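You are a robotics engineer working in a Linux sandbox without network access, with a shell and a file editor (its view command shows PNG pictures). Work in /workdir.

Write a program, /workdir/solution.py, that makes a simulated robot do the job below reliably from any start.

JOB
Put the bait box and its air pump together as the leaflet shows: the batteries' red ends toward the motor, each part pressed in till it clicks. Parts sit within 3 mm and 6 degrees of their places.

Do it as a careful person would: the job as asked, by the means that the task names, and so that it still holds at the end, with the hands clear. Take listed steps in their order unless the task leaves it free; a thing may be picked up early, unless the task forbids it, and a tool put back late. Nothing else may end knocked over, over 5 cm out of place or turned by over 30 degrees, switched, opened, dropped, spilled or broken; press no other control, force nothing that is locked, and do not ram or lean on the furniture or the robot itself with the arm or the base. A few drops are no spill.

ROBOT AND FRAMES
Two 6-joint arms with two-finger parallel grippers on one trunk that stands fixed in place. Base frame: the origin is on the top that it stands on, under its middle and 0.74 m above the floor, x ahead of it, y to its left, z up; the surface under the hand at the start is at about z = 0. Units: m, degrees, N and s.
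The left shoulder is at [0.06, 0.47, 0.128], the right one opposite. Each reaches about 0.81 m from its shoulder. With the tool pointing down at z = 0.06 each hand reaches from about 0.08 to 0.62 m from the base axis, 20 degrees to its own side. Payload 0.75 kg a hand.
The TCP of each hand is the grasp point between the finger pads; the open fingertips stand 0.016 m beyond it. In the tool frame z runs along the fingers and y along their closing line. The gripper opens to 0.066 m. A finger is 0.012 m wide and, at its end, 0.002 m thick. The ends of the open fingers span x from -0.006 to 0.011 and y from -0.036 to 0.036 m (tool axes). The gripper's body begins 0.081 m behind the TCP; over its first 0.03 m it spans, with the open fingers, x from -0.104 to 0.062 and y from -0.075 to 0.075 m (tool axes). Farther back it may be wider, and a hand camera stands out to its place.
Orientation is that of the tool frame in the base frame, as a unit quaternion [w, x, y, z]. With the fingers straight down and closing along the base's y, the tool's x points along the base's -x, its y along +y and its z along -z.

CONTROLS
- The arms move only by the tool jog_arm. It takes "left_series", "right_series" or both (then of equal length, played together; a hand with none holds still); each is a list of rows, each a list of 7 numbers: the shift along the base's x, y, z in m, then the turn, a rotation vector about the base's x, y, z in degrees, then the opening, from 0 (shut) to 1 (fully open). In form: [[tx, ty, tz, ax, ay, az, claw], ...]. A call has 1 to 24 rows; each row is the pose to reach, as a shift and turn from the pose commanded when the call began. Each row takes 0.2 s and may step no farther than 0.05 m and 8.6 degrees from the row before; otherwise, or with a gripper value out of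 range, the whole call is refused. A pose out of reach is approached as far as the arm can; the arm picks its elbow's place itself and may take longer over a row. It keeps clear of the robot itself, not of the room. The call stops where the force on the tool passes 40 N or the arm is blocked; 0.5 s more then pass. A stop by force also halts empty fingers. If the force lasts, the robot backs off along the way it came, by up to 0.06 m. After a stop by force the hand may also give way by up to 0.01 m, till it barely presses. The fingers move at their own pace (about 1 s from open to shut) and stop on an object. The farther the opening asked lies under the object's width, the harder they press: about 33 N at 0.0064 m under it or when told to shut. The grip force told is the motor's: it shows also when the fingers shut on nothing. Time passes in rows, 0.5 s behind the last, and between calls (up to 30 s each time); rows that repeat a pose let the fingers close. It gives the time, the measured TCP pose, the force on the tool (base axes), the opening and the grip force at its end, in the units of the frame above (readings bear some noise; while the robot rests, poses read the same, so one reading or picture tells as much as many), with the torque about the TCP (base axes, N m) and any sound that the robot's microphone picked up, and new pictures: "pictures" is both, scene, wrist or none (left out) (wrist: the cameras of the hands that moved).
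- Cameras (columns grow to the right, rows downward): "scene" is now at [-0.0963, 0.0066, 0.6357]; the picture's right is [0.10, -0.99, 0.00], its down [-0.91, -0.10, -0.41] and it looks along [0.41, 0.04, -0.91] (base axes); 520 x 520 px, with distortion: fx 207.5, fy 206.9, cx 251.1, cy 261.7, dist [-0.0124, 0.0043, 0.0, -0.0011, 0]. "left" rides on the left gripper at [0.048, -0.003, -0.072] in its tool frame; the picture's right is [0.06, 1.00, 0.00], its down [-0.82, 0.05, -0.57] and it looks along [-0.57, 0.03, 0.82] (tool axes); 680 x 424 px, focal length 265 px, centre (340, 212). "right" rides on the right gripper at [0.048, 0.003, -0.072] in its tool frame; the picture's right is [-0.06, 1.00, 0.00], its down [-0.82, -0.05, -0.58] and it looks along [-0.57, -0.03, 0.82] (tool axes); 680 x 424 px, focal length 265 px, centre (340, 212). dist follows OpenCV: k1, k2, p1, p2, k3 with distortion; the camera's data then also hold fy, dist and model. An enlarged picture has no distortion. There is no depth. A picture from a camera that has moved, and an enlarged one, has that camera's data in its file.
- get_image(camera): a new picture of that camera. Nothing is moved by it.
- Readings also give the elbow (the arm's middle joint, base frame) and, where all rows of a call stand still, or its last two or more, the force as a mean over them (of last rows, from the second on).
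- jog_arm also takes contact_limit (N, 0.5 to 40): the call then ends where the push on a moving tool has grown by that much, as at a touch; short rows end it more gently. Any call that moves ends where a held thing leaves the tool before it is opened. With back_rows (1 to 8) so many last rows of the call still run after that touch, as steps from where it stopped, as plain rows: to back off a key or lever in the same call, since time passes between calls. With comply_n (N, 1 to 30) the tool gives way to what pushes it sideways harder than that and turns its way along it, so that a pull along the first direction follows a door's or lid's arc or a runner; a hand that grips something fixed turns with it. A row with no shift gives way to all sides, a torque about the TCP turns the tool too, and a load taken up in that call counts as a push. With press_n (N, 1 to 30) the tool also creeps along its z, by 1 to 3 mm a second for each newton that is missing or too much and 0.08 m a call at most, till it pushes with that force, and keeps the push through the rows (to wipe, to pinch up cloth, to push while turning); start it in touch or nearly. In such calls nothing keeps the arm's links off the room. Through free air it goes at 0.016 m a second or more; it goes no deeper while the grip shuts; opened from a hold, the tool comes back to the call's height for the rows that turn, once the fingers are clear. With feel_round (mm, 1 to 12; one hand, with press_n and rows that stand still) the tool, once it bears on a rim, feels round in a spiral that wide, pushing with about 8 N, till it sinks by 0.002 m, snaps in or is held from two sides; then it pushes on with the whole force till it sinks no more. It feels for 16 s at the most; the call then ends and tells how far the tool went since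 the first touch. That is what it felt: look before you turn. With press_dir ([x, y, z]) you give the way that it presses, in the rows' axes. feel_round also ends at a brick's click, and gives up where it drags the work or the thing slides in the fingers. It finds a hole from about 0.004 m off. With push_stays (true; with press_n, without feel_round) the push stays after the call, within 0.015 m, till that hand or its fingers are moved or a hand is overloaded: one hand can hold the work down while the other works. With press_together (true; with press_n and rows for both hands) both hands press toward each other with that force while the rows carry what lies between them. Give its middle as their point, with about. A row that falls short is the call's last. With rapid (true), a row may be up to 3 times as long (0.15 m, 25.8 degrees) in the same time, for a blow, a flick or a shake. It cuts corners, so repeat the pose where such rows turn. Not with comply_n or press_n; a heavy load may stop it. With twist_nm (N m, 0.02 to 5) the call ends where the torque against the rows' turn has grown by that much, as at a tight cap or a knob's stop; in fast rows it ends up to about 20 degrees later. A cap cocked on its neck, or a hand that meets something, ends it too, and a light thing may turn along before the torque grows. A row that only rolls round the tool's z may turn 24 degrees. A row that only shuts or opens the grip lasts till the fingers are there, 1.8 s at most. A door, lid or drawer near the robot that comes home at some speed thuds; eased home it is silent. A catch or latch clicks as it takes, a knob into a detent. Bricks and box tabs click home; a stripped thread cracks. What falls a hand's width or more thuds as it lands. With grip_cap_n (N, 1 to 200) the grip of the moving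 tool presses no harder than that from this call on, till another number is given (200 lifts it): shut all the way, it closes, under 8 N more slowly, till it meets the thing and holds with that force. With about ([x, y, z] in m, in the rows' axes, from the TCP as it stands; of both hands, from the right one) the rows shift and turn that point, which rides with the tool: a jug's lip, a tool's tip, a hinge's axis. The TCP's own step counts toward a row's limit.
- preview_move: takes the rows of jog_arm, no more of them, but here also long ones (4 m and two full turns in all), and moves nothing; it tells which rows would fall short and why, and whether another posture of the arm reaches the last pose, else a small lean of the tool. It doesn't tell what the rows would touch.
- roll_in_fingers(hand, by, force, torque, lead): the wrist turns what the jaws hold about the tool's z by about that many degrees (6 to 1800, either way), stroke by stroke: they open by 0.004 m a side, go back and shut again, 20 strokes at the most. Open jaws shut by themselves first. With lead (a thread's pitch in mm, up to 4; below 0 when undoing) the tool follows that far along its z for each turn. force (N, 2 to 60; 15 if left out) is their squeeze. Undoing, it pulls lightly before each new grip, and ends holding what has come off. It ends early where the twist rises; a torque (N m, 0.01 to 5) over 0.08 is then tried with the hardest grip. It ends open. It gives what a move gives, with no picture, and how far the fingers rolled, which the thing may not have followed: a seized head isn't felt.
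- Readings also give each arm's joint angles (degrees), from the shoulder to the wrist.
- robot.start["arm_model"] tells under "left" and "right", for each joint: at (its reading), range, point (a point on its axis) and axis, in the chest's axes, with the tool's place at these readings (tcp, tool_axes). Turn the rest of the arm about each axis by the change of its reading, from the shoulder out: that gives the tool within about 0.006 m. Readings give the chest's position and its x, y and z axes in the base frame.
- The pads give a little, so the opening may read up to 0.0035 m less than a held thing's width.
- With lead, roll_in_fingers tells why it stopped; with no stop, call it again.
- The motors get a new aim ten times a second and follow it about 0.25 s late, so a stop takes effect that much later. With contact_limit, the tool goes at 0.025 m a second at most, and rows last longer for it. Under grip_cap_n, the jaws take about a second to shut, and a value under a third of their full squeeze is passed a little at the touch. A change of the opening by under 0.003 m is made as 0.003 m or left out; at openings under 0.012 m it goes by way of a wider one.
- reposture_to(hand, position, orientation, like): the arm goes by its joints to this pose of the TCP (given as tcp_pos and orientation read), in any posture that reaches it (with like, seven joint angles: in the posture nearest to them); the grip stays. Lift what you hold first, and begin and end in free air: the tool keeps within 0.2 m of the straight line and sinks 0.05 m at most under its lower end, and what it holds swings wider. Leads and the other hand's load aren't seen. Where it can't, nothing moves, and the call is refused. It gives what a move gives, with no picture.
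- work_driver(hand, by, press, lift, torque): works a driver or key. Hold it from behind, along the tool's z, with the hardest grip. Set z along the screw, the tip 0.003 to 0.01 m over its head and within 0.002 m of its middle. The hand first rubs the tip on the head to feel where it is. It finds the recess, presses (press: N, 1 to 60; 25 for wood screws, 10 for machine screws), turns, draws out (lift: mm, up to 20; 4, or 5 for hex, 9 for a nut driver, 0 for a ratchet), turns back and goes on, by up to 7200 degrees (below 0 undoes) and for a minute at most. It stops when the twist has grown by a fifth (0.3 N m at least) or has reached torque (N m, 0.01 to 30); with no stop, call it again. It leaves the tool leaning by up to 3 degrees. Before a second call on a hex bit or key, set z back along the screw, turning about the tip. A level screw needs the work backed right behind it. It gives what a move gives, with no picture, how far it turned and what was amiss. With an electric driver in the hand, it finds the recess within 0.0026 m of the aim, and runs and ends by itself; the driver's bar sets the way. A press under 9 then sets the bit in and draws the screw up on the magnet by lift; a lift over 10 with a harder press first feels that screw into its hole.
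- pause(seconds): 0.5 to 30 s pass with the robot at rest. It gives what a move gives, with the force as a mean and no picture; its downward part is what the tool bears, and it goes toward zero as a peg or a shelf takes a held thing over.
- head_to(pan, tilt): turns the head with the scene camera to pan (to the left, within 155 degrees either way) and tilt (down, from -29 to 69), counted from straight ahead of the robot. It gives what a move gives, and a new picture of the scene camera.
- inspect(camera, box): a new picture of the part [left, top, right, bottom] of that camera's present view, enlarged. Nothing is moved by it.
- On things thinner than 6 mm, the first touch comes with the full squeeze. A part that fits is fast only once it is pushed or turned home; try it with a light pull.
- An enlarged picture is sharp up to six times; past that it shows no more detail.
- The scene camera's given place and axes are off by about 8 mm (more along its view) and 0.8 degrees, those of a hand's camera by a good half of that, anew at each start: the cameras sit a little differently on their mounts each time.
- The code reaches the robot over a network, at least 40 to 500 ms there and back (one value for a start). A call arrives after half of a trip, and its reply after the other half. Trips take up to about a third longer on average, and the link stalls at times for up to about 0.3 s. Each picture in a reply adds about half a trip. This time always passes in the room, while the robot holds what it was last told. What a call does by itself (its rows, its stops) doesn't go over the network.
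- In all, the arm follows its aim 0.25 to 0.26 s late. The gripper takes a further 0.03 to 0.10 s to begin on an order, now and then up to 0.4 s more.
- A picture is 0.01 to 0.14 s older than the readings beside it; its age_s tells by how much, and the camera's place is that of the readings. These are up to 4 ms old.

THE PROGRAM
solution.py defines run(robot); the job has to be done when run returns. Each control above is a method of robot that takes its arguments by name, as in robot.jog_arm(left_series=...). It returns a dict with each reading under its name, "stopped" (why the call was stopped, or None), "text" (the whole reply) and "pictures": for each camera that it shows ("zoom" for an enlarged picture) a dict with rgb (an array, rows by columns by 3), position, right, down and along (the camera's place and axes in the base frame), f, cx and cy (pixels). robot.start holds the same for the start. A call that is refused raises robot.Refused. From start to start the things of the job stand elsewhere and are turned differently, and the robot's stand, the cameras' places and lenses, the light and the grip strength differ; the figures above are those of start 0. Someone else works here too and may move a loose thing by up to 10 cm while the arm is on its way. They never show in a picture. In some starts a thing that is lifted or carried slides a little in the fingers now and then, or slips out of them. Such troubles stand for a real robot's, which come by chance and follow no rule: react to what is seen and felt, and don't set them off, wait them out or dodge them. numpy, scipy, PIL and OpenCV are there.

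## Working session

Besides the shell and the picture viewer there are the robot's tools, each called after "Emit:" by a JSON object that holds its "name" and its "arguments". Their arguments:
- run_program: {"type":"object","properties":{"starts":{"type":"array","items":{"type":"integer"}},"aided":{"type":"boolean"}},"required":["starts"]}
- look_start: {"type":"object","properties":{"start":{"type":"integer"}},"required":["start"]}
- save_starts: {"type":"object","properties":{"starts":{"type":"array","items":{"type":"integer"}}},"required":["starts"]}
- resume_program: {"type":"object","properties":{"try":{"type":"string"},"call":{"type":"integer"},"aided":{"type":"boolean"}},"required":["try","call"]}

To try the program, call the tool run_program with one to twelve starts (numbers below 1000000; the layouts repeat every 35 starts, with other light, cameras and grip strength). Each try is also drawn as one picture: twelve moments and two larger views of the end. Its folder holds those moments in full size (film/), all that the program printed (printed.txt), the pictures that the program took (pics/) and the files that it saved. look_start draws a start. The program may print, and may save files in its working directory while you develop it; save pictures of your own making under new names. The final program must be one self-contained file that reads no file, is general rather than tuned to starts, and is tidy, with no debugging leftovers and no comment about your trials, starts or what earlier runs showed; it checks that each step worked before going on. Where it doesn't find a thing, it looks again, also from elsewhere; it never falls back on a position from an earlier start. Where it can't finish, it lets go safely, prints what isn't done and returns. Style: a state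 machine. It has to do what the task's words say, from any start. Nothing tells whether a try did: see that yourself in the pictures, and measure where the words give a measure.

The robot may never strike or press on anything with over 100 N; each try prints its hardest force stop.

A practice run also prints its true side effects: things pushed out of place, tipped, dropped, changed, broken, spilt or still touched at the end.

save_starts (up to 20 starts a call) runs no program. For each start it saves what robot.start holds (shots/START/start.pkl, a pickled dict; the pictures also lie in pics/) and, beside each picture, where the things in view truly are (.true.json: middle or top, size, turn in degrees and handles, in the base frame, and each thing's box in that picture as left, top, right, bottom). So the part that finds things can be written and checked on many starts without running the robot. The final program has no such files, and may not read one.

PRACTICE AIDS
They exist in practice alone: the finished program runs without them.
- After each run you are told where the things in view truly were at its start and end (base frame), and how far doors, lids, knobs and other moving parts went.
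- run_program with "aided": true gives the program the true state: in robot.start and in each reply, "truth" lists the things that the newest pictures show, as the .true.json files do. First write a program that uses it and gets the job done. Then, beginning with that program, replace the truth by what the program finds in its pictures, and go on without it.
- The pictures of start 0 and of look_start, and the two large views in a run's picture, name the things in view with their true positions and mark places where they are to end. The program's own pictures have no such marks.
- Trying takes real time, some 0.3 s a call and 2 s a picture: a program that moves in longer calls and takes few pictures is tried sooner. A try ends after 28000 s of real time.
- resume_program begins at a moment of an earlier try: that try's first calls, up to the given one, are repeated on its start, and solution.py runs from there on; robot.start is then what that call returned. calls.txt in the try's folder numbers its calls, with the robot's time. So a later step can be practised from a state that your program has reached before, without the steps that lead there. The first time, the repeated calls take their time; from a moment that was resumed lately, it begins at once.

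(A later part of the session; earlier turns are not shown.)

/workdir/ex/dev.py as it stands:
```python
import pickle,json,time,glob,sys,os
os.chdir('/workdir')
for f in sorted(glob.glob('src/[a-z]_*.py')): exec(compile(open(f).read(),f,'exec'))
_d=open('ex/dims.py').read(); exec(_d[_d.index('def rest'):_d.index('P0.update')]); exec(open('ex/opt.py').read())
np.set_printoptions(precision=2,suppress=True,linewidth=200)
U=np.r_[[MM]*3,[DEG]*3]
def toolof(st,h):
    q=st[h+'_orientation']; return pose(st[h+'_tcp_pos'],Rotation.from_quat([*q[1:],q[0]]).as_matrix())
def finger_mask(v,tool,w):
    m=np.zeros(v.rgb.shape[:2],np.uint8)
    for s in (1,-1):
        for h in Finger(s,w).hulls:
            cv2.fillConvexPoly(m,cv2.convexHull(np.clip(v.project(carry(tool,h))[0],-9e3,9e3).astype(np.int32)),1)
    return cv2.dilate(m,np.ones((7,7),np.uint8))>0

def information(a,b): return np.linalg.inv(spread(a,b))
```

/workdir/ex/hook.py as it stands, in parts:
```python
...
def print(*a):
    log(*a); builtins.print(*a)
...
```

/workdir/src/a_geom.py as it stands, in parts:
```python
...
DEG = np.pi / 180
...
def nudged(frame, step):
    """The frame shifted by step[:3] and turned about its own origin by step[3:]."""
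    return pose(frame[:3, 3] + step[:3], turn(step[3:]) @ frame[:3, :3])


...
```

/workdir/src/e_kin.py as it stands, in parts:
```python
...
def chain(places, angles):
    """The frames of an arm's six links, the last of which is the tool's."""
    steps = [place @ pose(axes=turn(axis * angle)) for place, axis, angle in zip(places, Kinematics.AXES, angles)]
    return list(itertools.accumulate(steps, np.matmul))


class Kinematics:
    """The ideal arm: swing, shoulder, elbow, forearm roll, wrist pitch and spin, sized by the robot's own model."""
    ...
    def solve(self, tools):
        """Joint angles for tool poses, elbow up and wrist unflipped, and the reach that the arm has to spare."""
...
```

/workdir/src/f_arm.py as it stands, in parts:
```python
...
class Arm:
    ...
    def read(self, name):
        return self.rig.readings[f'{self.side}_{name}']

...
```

```bash
cd /workdir && cat > ex/t10.py <<'E'
exec(open('/workdir/ex/dev.py').read())
def load(run):
    D=pickle.load(open(f'runs/{run}/data.pkl','rb')); st=D['start']
    K={s:Kinematics(st['arm_model'][s],np.array(st['chest position'])) for s in ('left','right')}
    segs=[]
    for d in D['data']:
        if d['tag']=='new': segs.append([])
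        segs[-1].append(d)
    return K,segs
def jac(k,q):
    fr=chain(k.places,q); p=fr[-1][:3,3]
    return np.array([np.r_[np.cross(f[:3,:3]@a,p-f[:3,3]),f[:3,:3]@a] for f,a in zip(fr,k.AXES)]).T
if __name__=='__main__':
  for run in sys.argv[1:]:
    K,segs=load(run)
    for seg in segs:
        k=K[seg[0]['side']]; cmd=seg[0]['reading']; Q=[];C=[];T=[]
        for d in seg:
            cmd=nudged(cmd,d['d']*[1,1,1,DEG,DEG,DEG]); C.append(k.solve(cmd)[0]); Q.append(d['angles']); T.append(-jac(k,d['angles']).T@np.r_[d['F'],d['T']])
        Q,C,T=map(np.array,(Q,C,T)); E=C-Q
        print(run,seg[0]['side'],Q[0]/DEG)
        ks=[]
        for j in range(6):
            A=np.c_[E[:,j],np.ones(len(E))]; x=np.linalg.lstsq(A,T[:,j],rcond=None)[0]; ks.append('K%.1f(%.2f)[%.2f..%.2f]'%(x[0],np.std(A@x-T[:,j]),T[:,j].min(),T[:,j].max()))
        print('  ',' '.join(ks))
        if len(sys.argv)==2:
            for i,d in enumerate(seg):
                print('%-6s'%d['tag'],'dcmd',((C[i]-C[i-1])/DEG if i else 0*C[0]).round(2),'dq',((Q[i]-Q[i-1])/DEG if i else 0*C[0]).round(2),'tau',T[i].round(2),'F',d['F'])
E
python3 ex/t10.py 012_start2 012_start13 012_start8; python3 ex/t10.py 012_start13 | sed -n 1,97p
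```

```text
012_start2 right [63.44 33.38 54.25  0.13 92.56  3.34]
   K21.0(0.26)[-0.75..0.77] K-45.4(0.91)[-2.20..1.62] K236.4(1.94)[-3.93..4.07] K2.2(0.11)[-0.29..0.31] K-220.0(1.43)[-2.51..3.05] K3.5(0.02)[-0.08..0.05]
012_start2 left [-71.26  41.43  40.74  -0.34  98.07  28.59]
   K38.8(0.30)[-0.89..0.84] K-73.6(1.26)[-2.82..2.11] K121.2(3.04)[-4.87..5.24] K11.5(0.09)[-0.27..0.30] K-106.3(2.63)[-3.88..4.96] K2.1(0.03)[-0.07..0.06]
012_start2 left [  0.14  19.08 102.26  -0.27  58.54   0.06]
   K32.2(0.19)[-0.53..0.35] K95.4(2.74)[-2.54..10.00] K102.7(1.56)[-2.41..3.34] K15.6(0.08)[-0.15..0.18] K19.6(0.66)[-2.64..0.62] K-3.1(0.02)[-0.02..0.07]
012_start13 right [63.43 33.31 54.08  0.35 92.93  3.35]
   K22.7(0.27)[-0.63..0.70] K-41.7(0.84)[-1.59..1.55] K221.9(1.96)[-3.87..4.16] K10.9(0.12)[-0.39..0.37] K-150.7(1.56)[-2.51..3.12] K3.4(0.02)[-0.07..0.07]
012_start13 left [-70.92  40.05  43.49  -0.34  96.7   29.43]
   K37.0(0.35)[-1.13..1.33] K-60.9(1.35)[-2.90..2.13] K263.5(2.22)[-4.46..5.22] K18.8(0.12)[-0.36..0.37] K-256.7(2.05)[-3.80..4.77] K4.6(0.02)[-0.07..0.07]
012_start13 left [ -0.11  18.7  102.56  -0.27  58.29  -0.09]
   K-70.5(0.19)[-0.39..0.50] K206.2(0.99)[-2.40..9.59] K193.7(0.56)[-1.52..3.71] K-137.2(0.08)[-0.12..0.22] K64.0(0.31)[-1.96..0.55] K2.2(0.02)[-0.03..0.05]
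012_start8 right [63.53 32.41 56.08  0.13 91.29  3.27]
   K32.7(0.28)[-0.63..0.83] K-37.0(0.86)[-1.93..1.91] K313.7(1.65)[-3.83..4.10] K24.4(0.12)[-0.25..0.42] K-277.3(1.43)[-2.61..3.14] K1.6(0.02)[-0.06..0.05]
012_start8 left [-70.99  40.4   43.02  -0.53  96.99  28.93]
   K57.3(0.29)[-0.68..0.84] K-69.0(1.37)[-2.69..2.28] K252.9(2.31)[-4.51..5.08] K10.9(0.11)[-0.26..0.38] K-255.4(2.10)[-3.70..4.64] K4.9(0.03)[-0.08..0.09]
012_start8 left [  0.1   18.95 102.54  -0.27  58.51  -0.45]
   K-0.1(0.15)[-0.26..0.25] K214.3(0.86)[-2.25..9.74] K198.5(0.56)[-1.55..3.85] K-12.0(0.06)[-0.11..0.13] K75.4(0.30)[-2.13..0.56] K-2.4(0.02)[-0.03..0.05]
012_start13 right [63.43 33.31 54.08  0.35 92.93  3.35]
   K22.7(0.27)[-0.63..0.70] K-41.7(0.84)[-1.59..1.55] K221.9(1.96)[-3.87..4.16] K10.9(0.12)[-0.39..0.37] K-150.7(1.56)[-2.51..3.12] K3.4(0.02)[-0.07..0.07]
new    dcmd [0. 0. 0. 0. 0. 0.] dq [0. 0. 0. 0. 0. 0.] tau [ 0.11 -0.85 -2.43  0.11 -1.64  0.01] F [-3.4, -7.4, -3.0]
sweep  dcmd [ 0.   -0.02  0.41 -0.   -0.39 -0.  ] dq [ 0.02 -0.03  0.09 -0.03 -0.31  0.02] tau [-0.04  0.86  0.37  0.05 -0.35  0.02] F [-0.2, -0.3, 2.4]
sweep  dcmd [ 0.   -0.02  0.41 -0.   -0.39 -0.  ] dq [ 0.01  0.07  0.33 -0.   -0.4   0.01] tau [0.01 1.11 1.08 0.07 0.11 0.03] F [1.0, 1.8, 3.3]
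sweep  dcmd [ 0.   -0.01  0.4  -0.   -0.39 -0.  ] dq [ 0.02  0.02  0.32 -0.   -0.33  0.02] tau [0.21 1.55 1.34 0.17 0.1  0.02] F [1.3, 1.5, 4.2]
sweep  dcmd [ 0.   -0.01  0.4  -0.   -0.39 -0.  ] dq [-0.   -0.04  0.48 -0.06 -0.54 -0.  ] tau [0.47 1.49 1.33 0.24 0.12 0.04] F [1.9, 1.4, 4.1]
sweep  dcmd [ 0.   -0.01  0.39 -0.   -0.39 -0.  ] dq [ 0.03  0.06  0.17 -0.   -0.23  0.03] tau [-0.06  1.51  1.42  0.02  0.18  0.02] F [1.0, 2.2, 4.2]
sweep  dcmd [ 0.   -0.    0.39 -0.   -0.38 -0.  ] dq [-0.03 -0.07  1.02  0.03 -0.69 -0.03] tau [-0.1   0.87  1.41  0.    0.55 -0.  ] F [1.6, 3.7, 2.9]
sweep  dcmd [ 0.   -0.    0.38 -0.   -0.38 -0.  ] dq [ 0.    0.12  0.13  0.06 -0.16 -0.16] tau [-0.19  1.23  2.11 -0.07  0.91  0.03] F [2.4, 5.6, 4.0]
sweep  dcmd [ 0.    0.    0.38 -0.   -0.38 -0.  ] dq [-0.   -0.02  0.42 -0.06 -0.49 -0.  ] tau [0.62 1.1  1.44 0.31 0.41 0.01] F [2.8, 2.6, 3.4]
sweep  dcmd [ 0.    0.01  0.37  0.   -0.38 -0.  ] dq [ 0.01 -0.02  0.17  0.03 -0.3   0.01] tau [0.1  1.39 1.35 0.11 0.18 0.07] F [1.4, 2.0, 3.9]
sweep  dcmd [ 0.    0.01  0.37  0.   -0.38 -0.  ] dq [ 0.02  0.02  0.43  0.   -0.45  0.01] tau [-0.04  1.52  1.6   0.01  0.32 -0.  ] F [1.3, 2.8, 4.2]
sweep  dcmd [ 0.   -0.01 -0.37 -0.    0.38  0.  ] dq [ 0.    0.03 -0.02 -0.03  0.14  0.  ] tau [ 0.16 -0.98 -2.31  0.15 -1.22  0.02] F [-3.0, -6.9, -3.5]
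sweep  dcmd [ 0.   -0.01 -0.37 -0.    0.38  0.  ] dq [-0.03 -0.03  0.04  0.06  0.08  0.07] tau [-0.34 -0.69 -1.83 -0.11 -0.93  0.  ] F [-3.5, -5.4, -2.9]
sweep  dcmd [ 0.   -0.   -0.38  0.    0.38  0.  ] dq [ 0.02  0.1  -0.79  0.    0.69  0.02] tau [-0.12 -0.97 -3.13  0.03 -1.93  0.02] F [-5.1, -9.8, -3.9]
sweep  dcmd [ 0.    0.   -0.38  0.    0.38  0.  ] dq [-0.01 -0.11  0.07 -0.03  0.19 -0.11] tau [-0.16 -1.3  -2.75 -0.03 -1.45  0.  ] F [-4.1, -7.5, -4.3]
sweep  dcmd [ 0.    0.   -0.39  0.    0.38  0.  ] dq [-0.   -0.09 -0.25  0.03  0.18 -0.  ] tau [-0.2  -1.38 -3.16 -0.06 -1.72 -0.01] F [-4.9, -8.9, -4.8]
sweep  dcmd [ 0.    0.01 -0.39  0.    0.39  0.  ] dq [ 0.02  0.11 -0.67  0.    0.56  0.02] tau [ 0.18 -0.89 -1.76  0.09 -0.81  0.  ] F [-2.1, -5.1, -3.2]
sweep  dcmd [ 0.    0.01 -0.4   0.    0.39  0.  ] dq [ 0.03 -0.09 -0.13 -0.1   0.28  0.03] tau [-0.16 -1.33 -2.88 -0.02 -1.53  0.02] F [-4.3, -8.0, -4.6]
sweep  dcmd [ 0.    0.01 -0.4   0.    0.39  0.  ] dq [-0.01  0.09 -0.6   0.    0.51 -0.  ] tau [ 0.7  -0.87 -2.92  0.34 -1.82  0.03] F [-3.3, -10.2, -3.9]
sweep  dcmd [ 0.    0.02 -0.41  0.    0.39  0.  ] dq [ 0.    0.02 -0.5   0.    0.49  0.  ] tau [ 0.01 -1.37 -3.07  0.09 -1.69  0.04] F [-4.3, -8.9, -4.9]
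sweep  dcmd [ 0.    0.02 -0.41  0.    0.39  0.  ] dq [-0.03 -0.02  0.    0.06  0.12 -0.02] tau [ 0.23 -0.79 -2.18  0.15 -1.24 -0.01] F [-3.0, -7.1, -3.4]
sweep  dcmd [-0.11  0.1  -0.16 -0.    0.06 -0.11] dq [ 0.07 -0.02 -0.25 -0.06  0.18  0.06] tau [-0.07 -1.25 -3.29  0.01 -1.94  0.01] F [-5.1, -10.0, -4.9]
sweep  dcmd [-0.11  0.1  -0.16 -0.    0.06 -0.11] dq [-0.11  0.07 -0.36  0.1   0.23 -0.1 ] tau [-0.36 -0.84 -3.22 -0.13 -2.14 -0.03] F [-6.1, -10.4, -4.1]
sweep  dcmd [-0.11  0.1  -0.16 -0.    0.06 -0.11] dq [-0.15  0.01 -0.23 -0.03 -0.04  0.  ] tau [-0.4  -0.91 -3.16 -0.14 -2.06 -0.02] F [-6.0, -10.0, -4.2]
sweep  dcmd [-0.11  0.11 -0.17 -0.    0.06 -0.11] dq [-0.01  0.01 -0.02 -0.    0.01 -0.01] tau [ 0.01 -0.34 -2.44  0.03 -1.88 -0.03] F [-4.4, -8.7, -2.3]
sweep  dcmd [-0.11  0.11 -0.17 -0.    0.06 -0.11] dq [-0.14  0.22 -0.22 -0.03  0.17 -0.14] tau [-0.32 -0.88 -3.31 -0.09 -2.22 -0.02] F [-6.2, -10.7, -4.2]
sweep  dcmd [-0.11  0.11 -0.17 -0.    0.06 -0.11] dq [-0.18  0.14 -0.29  0.03 -0.   -0.18] tau [-0.   -1.11 -3.33  0.01 -2.09 -0.01] F [-5.4, -10.6, -4.7]
sweep  dcmd [-0.11  0.11 -0.17 -0.    0.06 -0.11] dq [-0.01  0.03 -0.01 -0.   -0.02 -0.01] tau [-0.06 -0.79 -2.89 -0.   -2.02 -0.06] F [-5.0, -9.3, -3.4]
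sweep  dcmd [-0.11  0.11 -0.17 -0.    0.06 -0.11] dq [-0.21  0.18 -0.24 -0.    0.07 -0.21] tau [-0.12 -0.45 -3.08 -0.01 -2.3  -0.04] F [-6.0, -11.0, -3.2]
sweep  dcmd [-0.11  0.11 -0.17 -0.    0.06 -0.11] dq [-0.09  0.09 -0.13 -0.    0.05 -0.09] tau [-0.23 -1.27 -3.51 -0.11 -2.16 -0.02] F [-6.1, -10.7, -5.1]
sweep  dcmd [-0.11  0.11 -0.17 -0.    0.06 -0.11] dq [-0.01  0.03 -0.07  0.    0.04 -0.01] tau [-0.1  -1.46 -3.58  0.01 -2.14 -0.01] F [-5.7, -10.6, -5.4]
sweep  dcmd [ 0.11 -0.11  0.17  0.   -0.06  0.11] dq [-0.01  0.03 -0.05 -0.    0.02 -0.01] tau [ 0.57 -0.62 -2.47  0.3  -1.66 -0.02] F [-3.3, -9.0, -3.2]
sweep  dcmd [ 0.11 -0.11  0.17  0.   -0.06  0.11] dq [ 0.    0.   -0.02  0.    0.02  0.  ] tau [-0.37 -0.51 -2.26 -0.13 -1.55  0.01] F [-4.7, -7.5, -2.8]
sweep  dcmd [ 0.11 -0.11  0.17  0.   -0.06  0.11] dq [0. 0. 0. 0. 0. 0.] tau [ 0.53 -0.05 -1.19  0.27 -0.94  0.  ] F [-1.4, -5.2, -1.1]
sweep  dcmd [ 0.11 -0.11  0.17  0.   -0.06  0.11] dq [-0.01  0.15 -0.12  0.03  0.22 -0.01] tau [-0.27  0.91  1.88 -0.13  1.07  0.01] F [2.2, 5.5, 3.0]
sweep  dcmd [ 0.11 -0.11  0.17  0.   -0.06  0.11] dq [ 0.12 -0.07  0.19  0.   -0.12 -0.04] tau [0.46 1.48 2.14 0.24 0.87 0.02] F [3.5, 4.6, 4.5]
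sweep  dcmd [ 0.11 -0.11  0.17  0.   -0.06  0.11] dq [ 0.06 -0.01  0.34  0.03 -0.08  0.06] tau [ 0.32  1.06  2.72  0.17  1.58 -0.  ] F [4.9, 8.1, 4.2]
sweep  dcmd [ 0.11 -0.11  0.17  0.   -0.06  0.11] dq [ 0.23 -0.    0.15  0.   -0.15  0.23] tau [-0.18  0.94  2.64 -0.05  1.64  0.04] F [3.9, 8.4, 3.7]
sweep  dcmd [ 0.11 -0.1   0.16  0.   -0.06  0.11] dq [ 0.16  0.    0.17 -0.03 -0.01  0.16] tau [0.39 0.54 2.01 0.2  1.32 0.03] F [4.2, 6.4, 2.6]
sweep  dcmd [ 0.11 -0.1   0.16  0.   -0.06  0.11] dq [0. 0. 0. 0. 0. 0.] tau [ 0.31  0.68  2.1   0.14  1.31 -0.  ] F [4.0, 6.5, 2.9]
sweep  dcmd [ 0.11 -0.1   0.16  0.   -0.06  0.11] dq [ 0.13  0.01  0.12 -0.03  0.03  0.13] tau [-0.26 -0.01  1.93 -0.12  1.54 -0.01] F [3.4, 8.1, 1.6]
sweep  dcmd [ 0.05  0.21 -0.32  0.    0.12  0.06] dq [ 0.07 -0.01 -0.    0.    0.01  0.07] tau [-0.04 -0.45  1.14  0.02  1.15 -0.  ] F [2.8, 5.8, 0.2]
sweep  dcmd [ 0.05  0.21 -0.33  0.    0.12  0.06] dq [ 0.1  -0.04  0.07  0.   -0.02  0.1 ] tau [-0.11 -1.52 -2.04 -0.06 -0.86 -0.02] F [-2.4, -4.2, -4.1]
sweep  dcmd [ 0.05  0.21 -0.33  0.    0.12  0.06] dq [-0.03 -0.03 -0.11  0.03 -0.02  0.07] tau [-0.01 -1.23 -2.4   0.02 -1.22  0.02] F [-3.3, -6.7, -4.2]
sweep  dcmd [ 0.05  0.21 -0.33  0.    0.12  0.05] dq [ 0.06  0.02 -0.51  0.    0.08  0.06] tau [-0.02 -0.76 -2.62  0.06 -1.68  0.04] F [-4.3, -8.8, -3.6]
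sweep  dcmd [ 0.05  0.21 -0.33  0.    0.12  0.05] dq [ 0.07 -0.02 -0.16 -0.03 -0.07 -0.03] tau [-0.33 -1.11 -3.42 -0.1  -2.19  0.04] F [-6.0, -10.8, -4.7]
sweep  dcmd [ 0.05  0.21 -0.33  0.    0.12  0.05] dq [ 0.06  0.4  -0.62 -0.03  0.37  0.06] tau [ 0.18 -1.03 -3.25  0.12 -2.11 -0.01] F [-4.9, -10.8, -4.4]
sweep  dcmd [ 0.05  0.21 -0.34  0.    0.12  0.05] dq [ 0.07  0.18 -0.48  0.    0.3   0.07] tau [ 0.17 -0.85 -3.34  0.11 -2.31  0.02] F [-5.3, -11.7, -4.2]
sweep  dcmd [ 0.05  0.21 -0.34  0.    0.12  0.05] dq [ 0.16  0.08 -0.1   0.    0.01  0.16] tau [ 0.25 -1.21 -3.42  0.15 -2.17  0.05] F [-4.8, -11.3, -4.9]
sweep  dcmd [ 0.05  0.22 -0.34  0.    0.13  0.05] dq [ 0.07  0.25 -0.39  0.    0.14  0.08] tau [ 0.02 -1.39 -3.87  0.01 -2.47 -0.01] F [-6.0, -12.4, -5.5]
sweep  dcmd [ 0.05  0.22 -0.34  0.    0.13  0.05] dq [ 0.02  0.2  -0.35  0.    0.15  0.02] tau [ 0.11 -1.01 -3.22  0.05 -2.13  0.01] F [-5.0, -10.9, -4.4]
sweep  dcmd [-0.05 -0.22  0.34 -0.   -0.13 -0.05] dq [ 0.01  0.02 -0.03  0.    0.01  0.01] tau [-0.3   0.37 -0.4  -0.08 -0.52  0.03] F [-1.8, -2.4, 0.2]
sweep  dcmd [-0.05 -0.22  0.34 -0.   -0.13 -0.05] dq [0. 0. 0. 0. 0. 0.] tau [0.34 1.33 1.8  0.17 0.78 0.05] F [2.7, 3.7, 3.7]
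sweep  dcmd [-0.05 -0.21  0.34 -0.   -0.12 -0.05] dq [-0.02  0.01  0.37  0.1  -0.03  0.08] tau [ 0.6   1.26  2.43  0.23  1.27 -0.  ] F [4.5, 6.4, 4.3]
sweep  dcmd [-0.05 -0.21  0.34 -0.   -0.12 -0.05] dq [-0.04  0.01  0.26 -0.03 -0.11 -0.04] tau [-0.08  0.43  2.3  -0.    1.6  -0.  ] F [4.0, 8.6, 2.8]
sweep  dcmd [-0.05 -0.21  0.33 -0.   -0.12 -0.05] dq [ 0.05 -0.07  0.31  0.   -0.25  0.05] tau [ 0.36  0.34  2.51  0.11  1.83 -0.02] F [5.3, 9.3, 2.8]
sweep  dcmd [-0.05 -0.21  0.33 -0.   -0.12 -0.05] dq [-0.05  0.    0.41 -0.    0.01 -0.15] tau [ 0.12  0.41  3.23  0.02  2.41 -0.04] F [6.1, 12.2, 3.3]
sweep  dcmd [-0.05 -0.21  0.33 -0.   -0.12 -0.05] dq [-0.05  0.06  0.41  0.03 -0.21  0.11] tau [-0.16  0.14  3.89 -0.08  3.12 -0.07] F [7.1, 15.7, 3.1]
sweep  dcmd [-0.05 -0.21  0.33 -0.   -0.12 -0.06] dq [-0.17 -0.03  0.12 -0.   -0.09 -0.17] tau [ 0.14  0.42  4.    0.03  3.07 -0.05] F [7.6, 15.1, 3.6]
sweep  dcmd [-0.05 -0.21  0.33 -0.   -0.12 -0.06] dq [ 0.01 -0.24  0.38  0.   -0.14  0.01] tau [-0.15  0.92  4.16 -0.06  2.92 -0.02] F [6.8, 14.7, 4.6]
sweep  dcmd [-0.05 -0.21  0.32 -0.   -0.12 -0.06] dq [-0.11 -0.26  0.43 -0.   -0.17 -0.11] tau [ 0.18  0.22  3.34  0.08  2.63 -0.03] F [6.6, 12.7, 2.7]
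random dcmd [-0.07  2.64 -4.47  0.26  3.71 -0.56] dq [-0.02  0.62 -2.94  0.15  2.77 -0.46] tau [ 0.05 -0.87 -3.43  0.11 -2.4  -0.01] F [-5.8, -12.0, -4.3]
random dcmd [ 0.37  0.13 -0.57  0.18  0.14 -0.27] dq [ 0.24  0.51 -1.34 -0.06  0.73 -0.11] tau [ 0.02 -0.91 -3.55  0.06 -2.51 -0.01] F [-6.1, -12.6, -4.6]
random dcmd [ 0.2  -1.15  2.29  0.37 -1.77  0.55] dq [ 0.21 -0.02  1.88  0.29 -1.64  0.22] tau [0.38 0.59 3.35 0.25 2.44 0.04] F [6.8, 12.1, 3.7]
random dcmd [-0.15  0.16 -0.21  1.21  1.07 -1.25] dq [ 0.06  0.04  0.16  1.23  0.23 -0.85] tau [ 0.11  0.23  3.28  0.11  2.93 -0.04] F [5.9, 12.3, 1.8]
random dcmd [ 0.99 -2.89  4.71  0.04 -1.28  0.68] dq [ 0.56 -2.67  4.25  0.42 -0.35 -0.12] tau [0.16 0.37 3.46 0.12 2.54 0.04] F [6.3, 12.8, 3.3]
random dcmd [-2.25 -1.47  2.64  1.67 -2.85 -3.18] dq [-1.97 -1.51  2.74  1.26 -2.79 -2.45] tau [ 0.06  0.23  3.61 -0.    2.69  0.01] F [6.6, 13.3, 3.0]
random dcmd [ 0.36 -2.46  3.49 -1.24 -1.88  1.06] dq [ 0.09 -2.32  3.35 -0.63 -1.87  0.58] tau [ 0.46  0.25  3.43 -0.02  2.44  0.01] F [6.9, 11.8, 3.0]
random dcmd [-0.28 -1.    1.57  0.09 -0.67  0.29] dq [ 0.   -1.    1.57 -0.12 -0.76  0.13] tau [0.34 0.39 3.49 0.11 2.37 0.04] F [6.6, 11.6, 3.3]
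random dcmd [-0.22  2.05 -3.32  0.33  2.52  0.51] dq [-0.28  0.38 -2.25  0.35  1.79  0.48] tau [-0.47 -0.87 -3.03  0.01 -1.8   0.  ] F [-5.5, -8.8, -4.1]
random dcmd [-0.22 -1.09  0.7  -1.34 -0.29  0.12] dq [-0.04  0.18 -0.37 -1.37  0.36  0.37] tau [-0.63 -0.55 -0.03 -0.39  0.45 -0.  ] F [-0.8, 1.6, -1.6]
random dcmd [ 0.23  1.23 -0.88 -0.39  0.92  0.81] dq [-0.03  0.27 -0.35 -0.13  0.69  0.75] tau [ 0.1  -0.71 -3.1  -0.01 -1.95  0.02] F [-4.8, -10.1, -3.9]
random dcmd [-0.55  1.15 -0.11  1.43 -0.61 -0.22] dq [-0.16  1.   -0.08  0.68 -0.27  0.08] tau [ 0.06 -0.69 -2.9   0.19 -2.18  0.05] F [-4.1, -8.8, -2.3]
random dcmd [ 0.59 -0.63  0.69  0.21 -1.33  2.3 ] dq [ 0.14  0.02 -0.03  0.59 -1.08  2.22] tau [0.11 0.56 1.28 0.12 0.51 0.  ] F [2.1, 3.6, 2.5]
random dcmd [ 0.65 -1.35  1.23 -1.61 -1.07  2.06] dq [ 0.68 -0.54  1.47 -1.35 -1.57  1.83] tau [ 0.17  0.22  3.32 -0.08  2.53  0.02] F [6.1, 11.5, 2.3]
random dcmd [-0.51  1.28 -1.3   0.47  0.3  -1.07] dq [-0.18 -0.02 -0.47 -0.01  0.08 -0.42] tau [-0.39 -0.64 -2.58 -0.03 -1.54 -0.02] F [-4.9, -7.8, -3.3]
random dcmd [-0.85  1.26 -1.78  1.    1.31  1.91] dq [-0.76  0.94 -1.6   0.74  1.11  1.47] tau [-0.1  -1.02 -3.2   0.14 -1.89  0.  ] F [-5.1, -9.6, -4.3]
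random dcmd [ 0.31 -0.53  2.14 -0.51 -2.3  -0.83] dq [-0.07  0.14  1.22  0.15 -1.73 -0.4 ] tau [ 0.37  1.08  2.2  -0.01  1.03 -0.02] F [3.6, 5.4, 3.7]
random dcmd [ 0.58 -0.17 -0.92 -0.72  0.1   2.42] dq [ 0.67 -0.05  0.11 -0.95 -0.28  2.13] tau [ 0.09 -1.59 -1.73 -0.02 -0.75  0.  ] F [-0.9, -2.3, -3.2]
random dcmd [-0.96  0.62 -0.28 -0.1  -0.53 -2.  ] dq [-1.06  0.11 -0.54  0.02 -0.09 -2.08] tau [-0.46 -1.08 -2.97 -0.11 -2.04 -0.05] F [-5.1, -7.4, -2.9]
random dcmd [ 0.34 -0.75  1.83 -0.81 -2.15 -0.49] dq [ 0.27  0.02  0.78 -0.71 -1.83 -0.65] tau [ 0.32  0.97  2.26 -0.01  1.13 -0.04] F [3.8, 5.9, 3.5]
random dcmd [-2.63  0.12  2.25  3.08 -1.45 -1.65] dq [-2.58  0.1   2.15  2.59 -1.64 -1.45] tau [ 0.02  1.45  2.59  0.03  1.18 -0.  ] F [3.4, 6.0, 4.2]
random dcmd [ 1.16  0.2   0.47 -0.67 -0.39  0.55] dq [ 1.19 -0.05  0.62 -0.14 -0.41  0.56] tau [-0.08  0.81  1.87 -0.15  0.88  0.02] F [2.6, 5.1, 2.8]
random dcmd [ 0.67  0.52 -0.66 -0.85  0.74  1.92] dq [ 0.64 -0.06  0.17 -0.84  0.24  1.74] tau [ 0.04 -0.9  -2.97 -0.02 -1.68 -0.03] F [-4.6, -8.8, -3.4]
random dcmd [-0.7  -1.99  4.11  0.83 -3.64 -0.9 ] dq [-0.51 -0.78  3.87  0.38 -3.57 -0.72] tau [ 0.36  0.63  3.76  0.1   2.42 -0.03] F [6.9, 11.4, 2.6]
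random dcmd [-0.65 -0.33  0.74  0.54 -0.73  0.64] dq [-0.63 -0.41  0.7   0.68 -0.73  0.41] tau [-0.16  0.04  3.42 -0.04  2.44  0.04] F [6.2, 12.0, 1.3]
random dcmd [-0.25  0.61  0.06 -0.9   0.15 -2.08] dq [-0.25  0.02  0.24 -0.79  0.03 -1.57] tau [-0.05  0.84  2.67 -0.2   1.64 -0.02] F [3.8, 7.2, 2.2]
random dcmd [ 0.29  0.25  1.72  0.95 -1.45  0.34] dq [ 0.08 -0.06  1.74  0.68 -1.29  0.04] tau [-0.15  1.01  2.5  -0.02  1.18  0.02] F [3.3, 6.6, 3.1]
random dcmd [-0.66  0.16 -0.77  2.47  1.24 -1.22] dq [-0.51  0.05 -0.12  2.64  0.82 -1.32] tau [-0.03 -1.12 -2.08  0.21 -0.81 -0.  ] F [-2.7, -4.8, -3.3]
random dcmd [ 0.27 -0.46  0.78  0.04 -0.44  0.  ] dq [ 0.02 -0.03 -0.03 -0.    0.06  0.03] tau [ 0.18  0.07  1.57  0.09  1.14 -0.  ] F [3.1, 5.0, 0.4]
random dcmd [ 1.21  1.2  -1.25 -0.07  1.68 -0.17] dq [ 1.3   0.12 -0.41 -0.01  1.3   0.  ] tau [-0.62 -0.74 -2.96 -0.12 -1.68 -0.01] F [-5.7, -8.1, -2.6]
still  dcmd [0. 0. 0. 0. 0. 0.] dq [ 0.01  0.02 -0.03 -0.    0.01  0.01] tau [ 0.54 -0.42 -2.4   0.37 -1.49  0.01] F [-2.7, -8.1, -1.6]
still  dcmd [0. 0. 0. 0. 0. 0.] dq [-0.    0.03 -0.04 -0.    0.01 -0.  ] tau [ 0.2  -0.39 -2.21  0.21 -1.37 -0.  ] F [-3.1, -7.1, -1.5]
still  dcmd [0. 0. 0. 0. 0. 0.] dq [ 0.01  0.02 -0.03 -0.    0.01  0.01] tau [-0.04 -0.01 -1.5   0.05 -1.04 -0.03] F [-2.8, -5.2, -0.5]
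012_start13 left [-70.92  40.05  43.49  -0.34  96.7   29.43]
```

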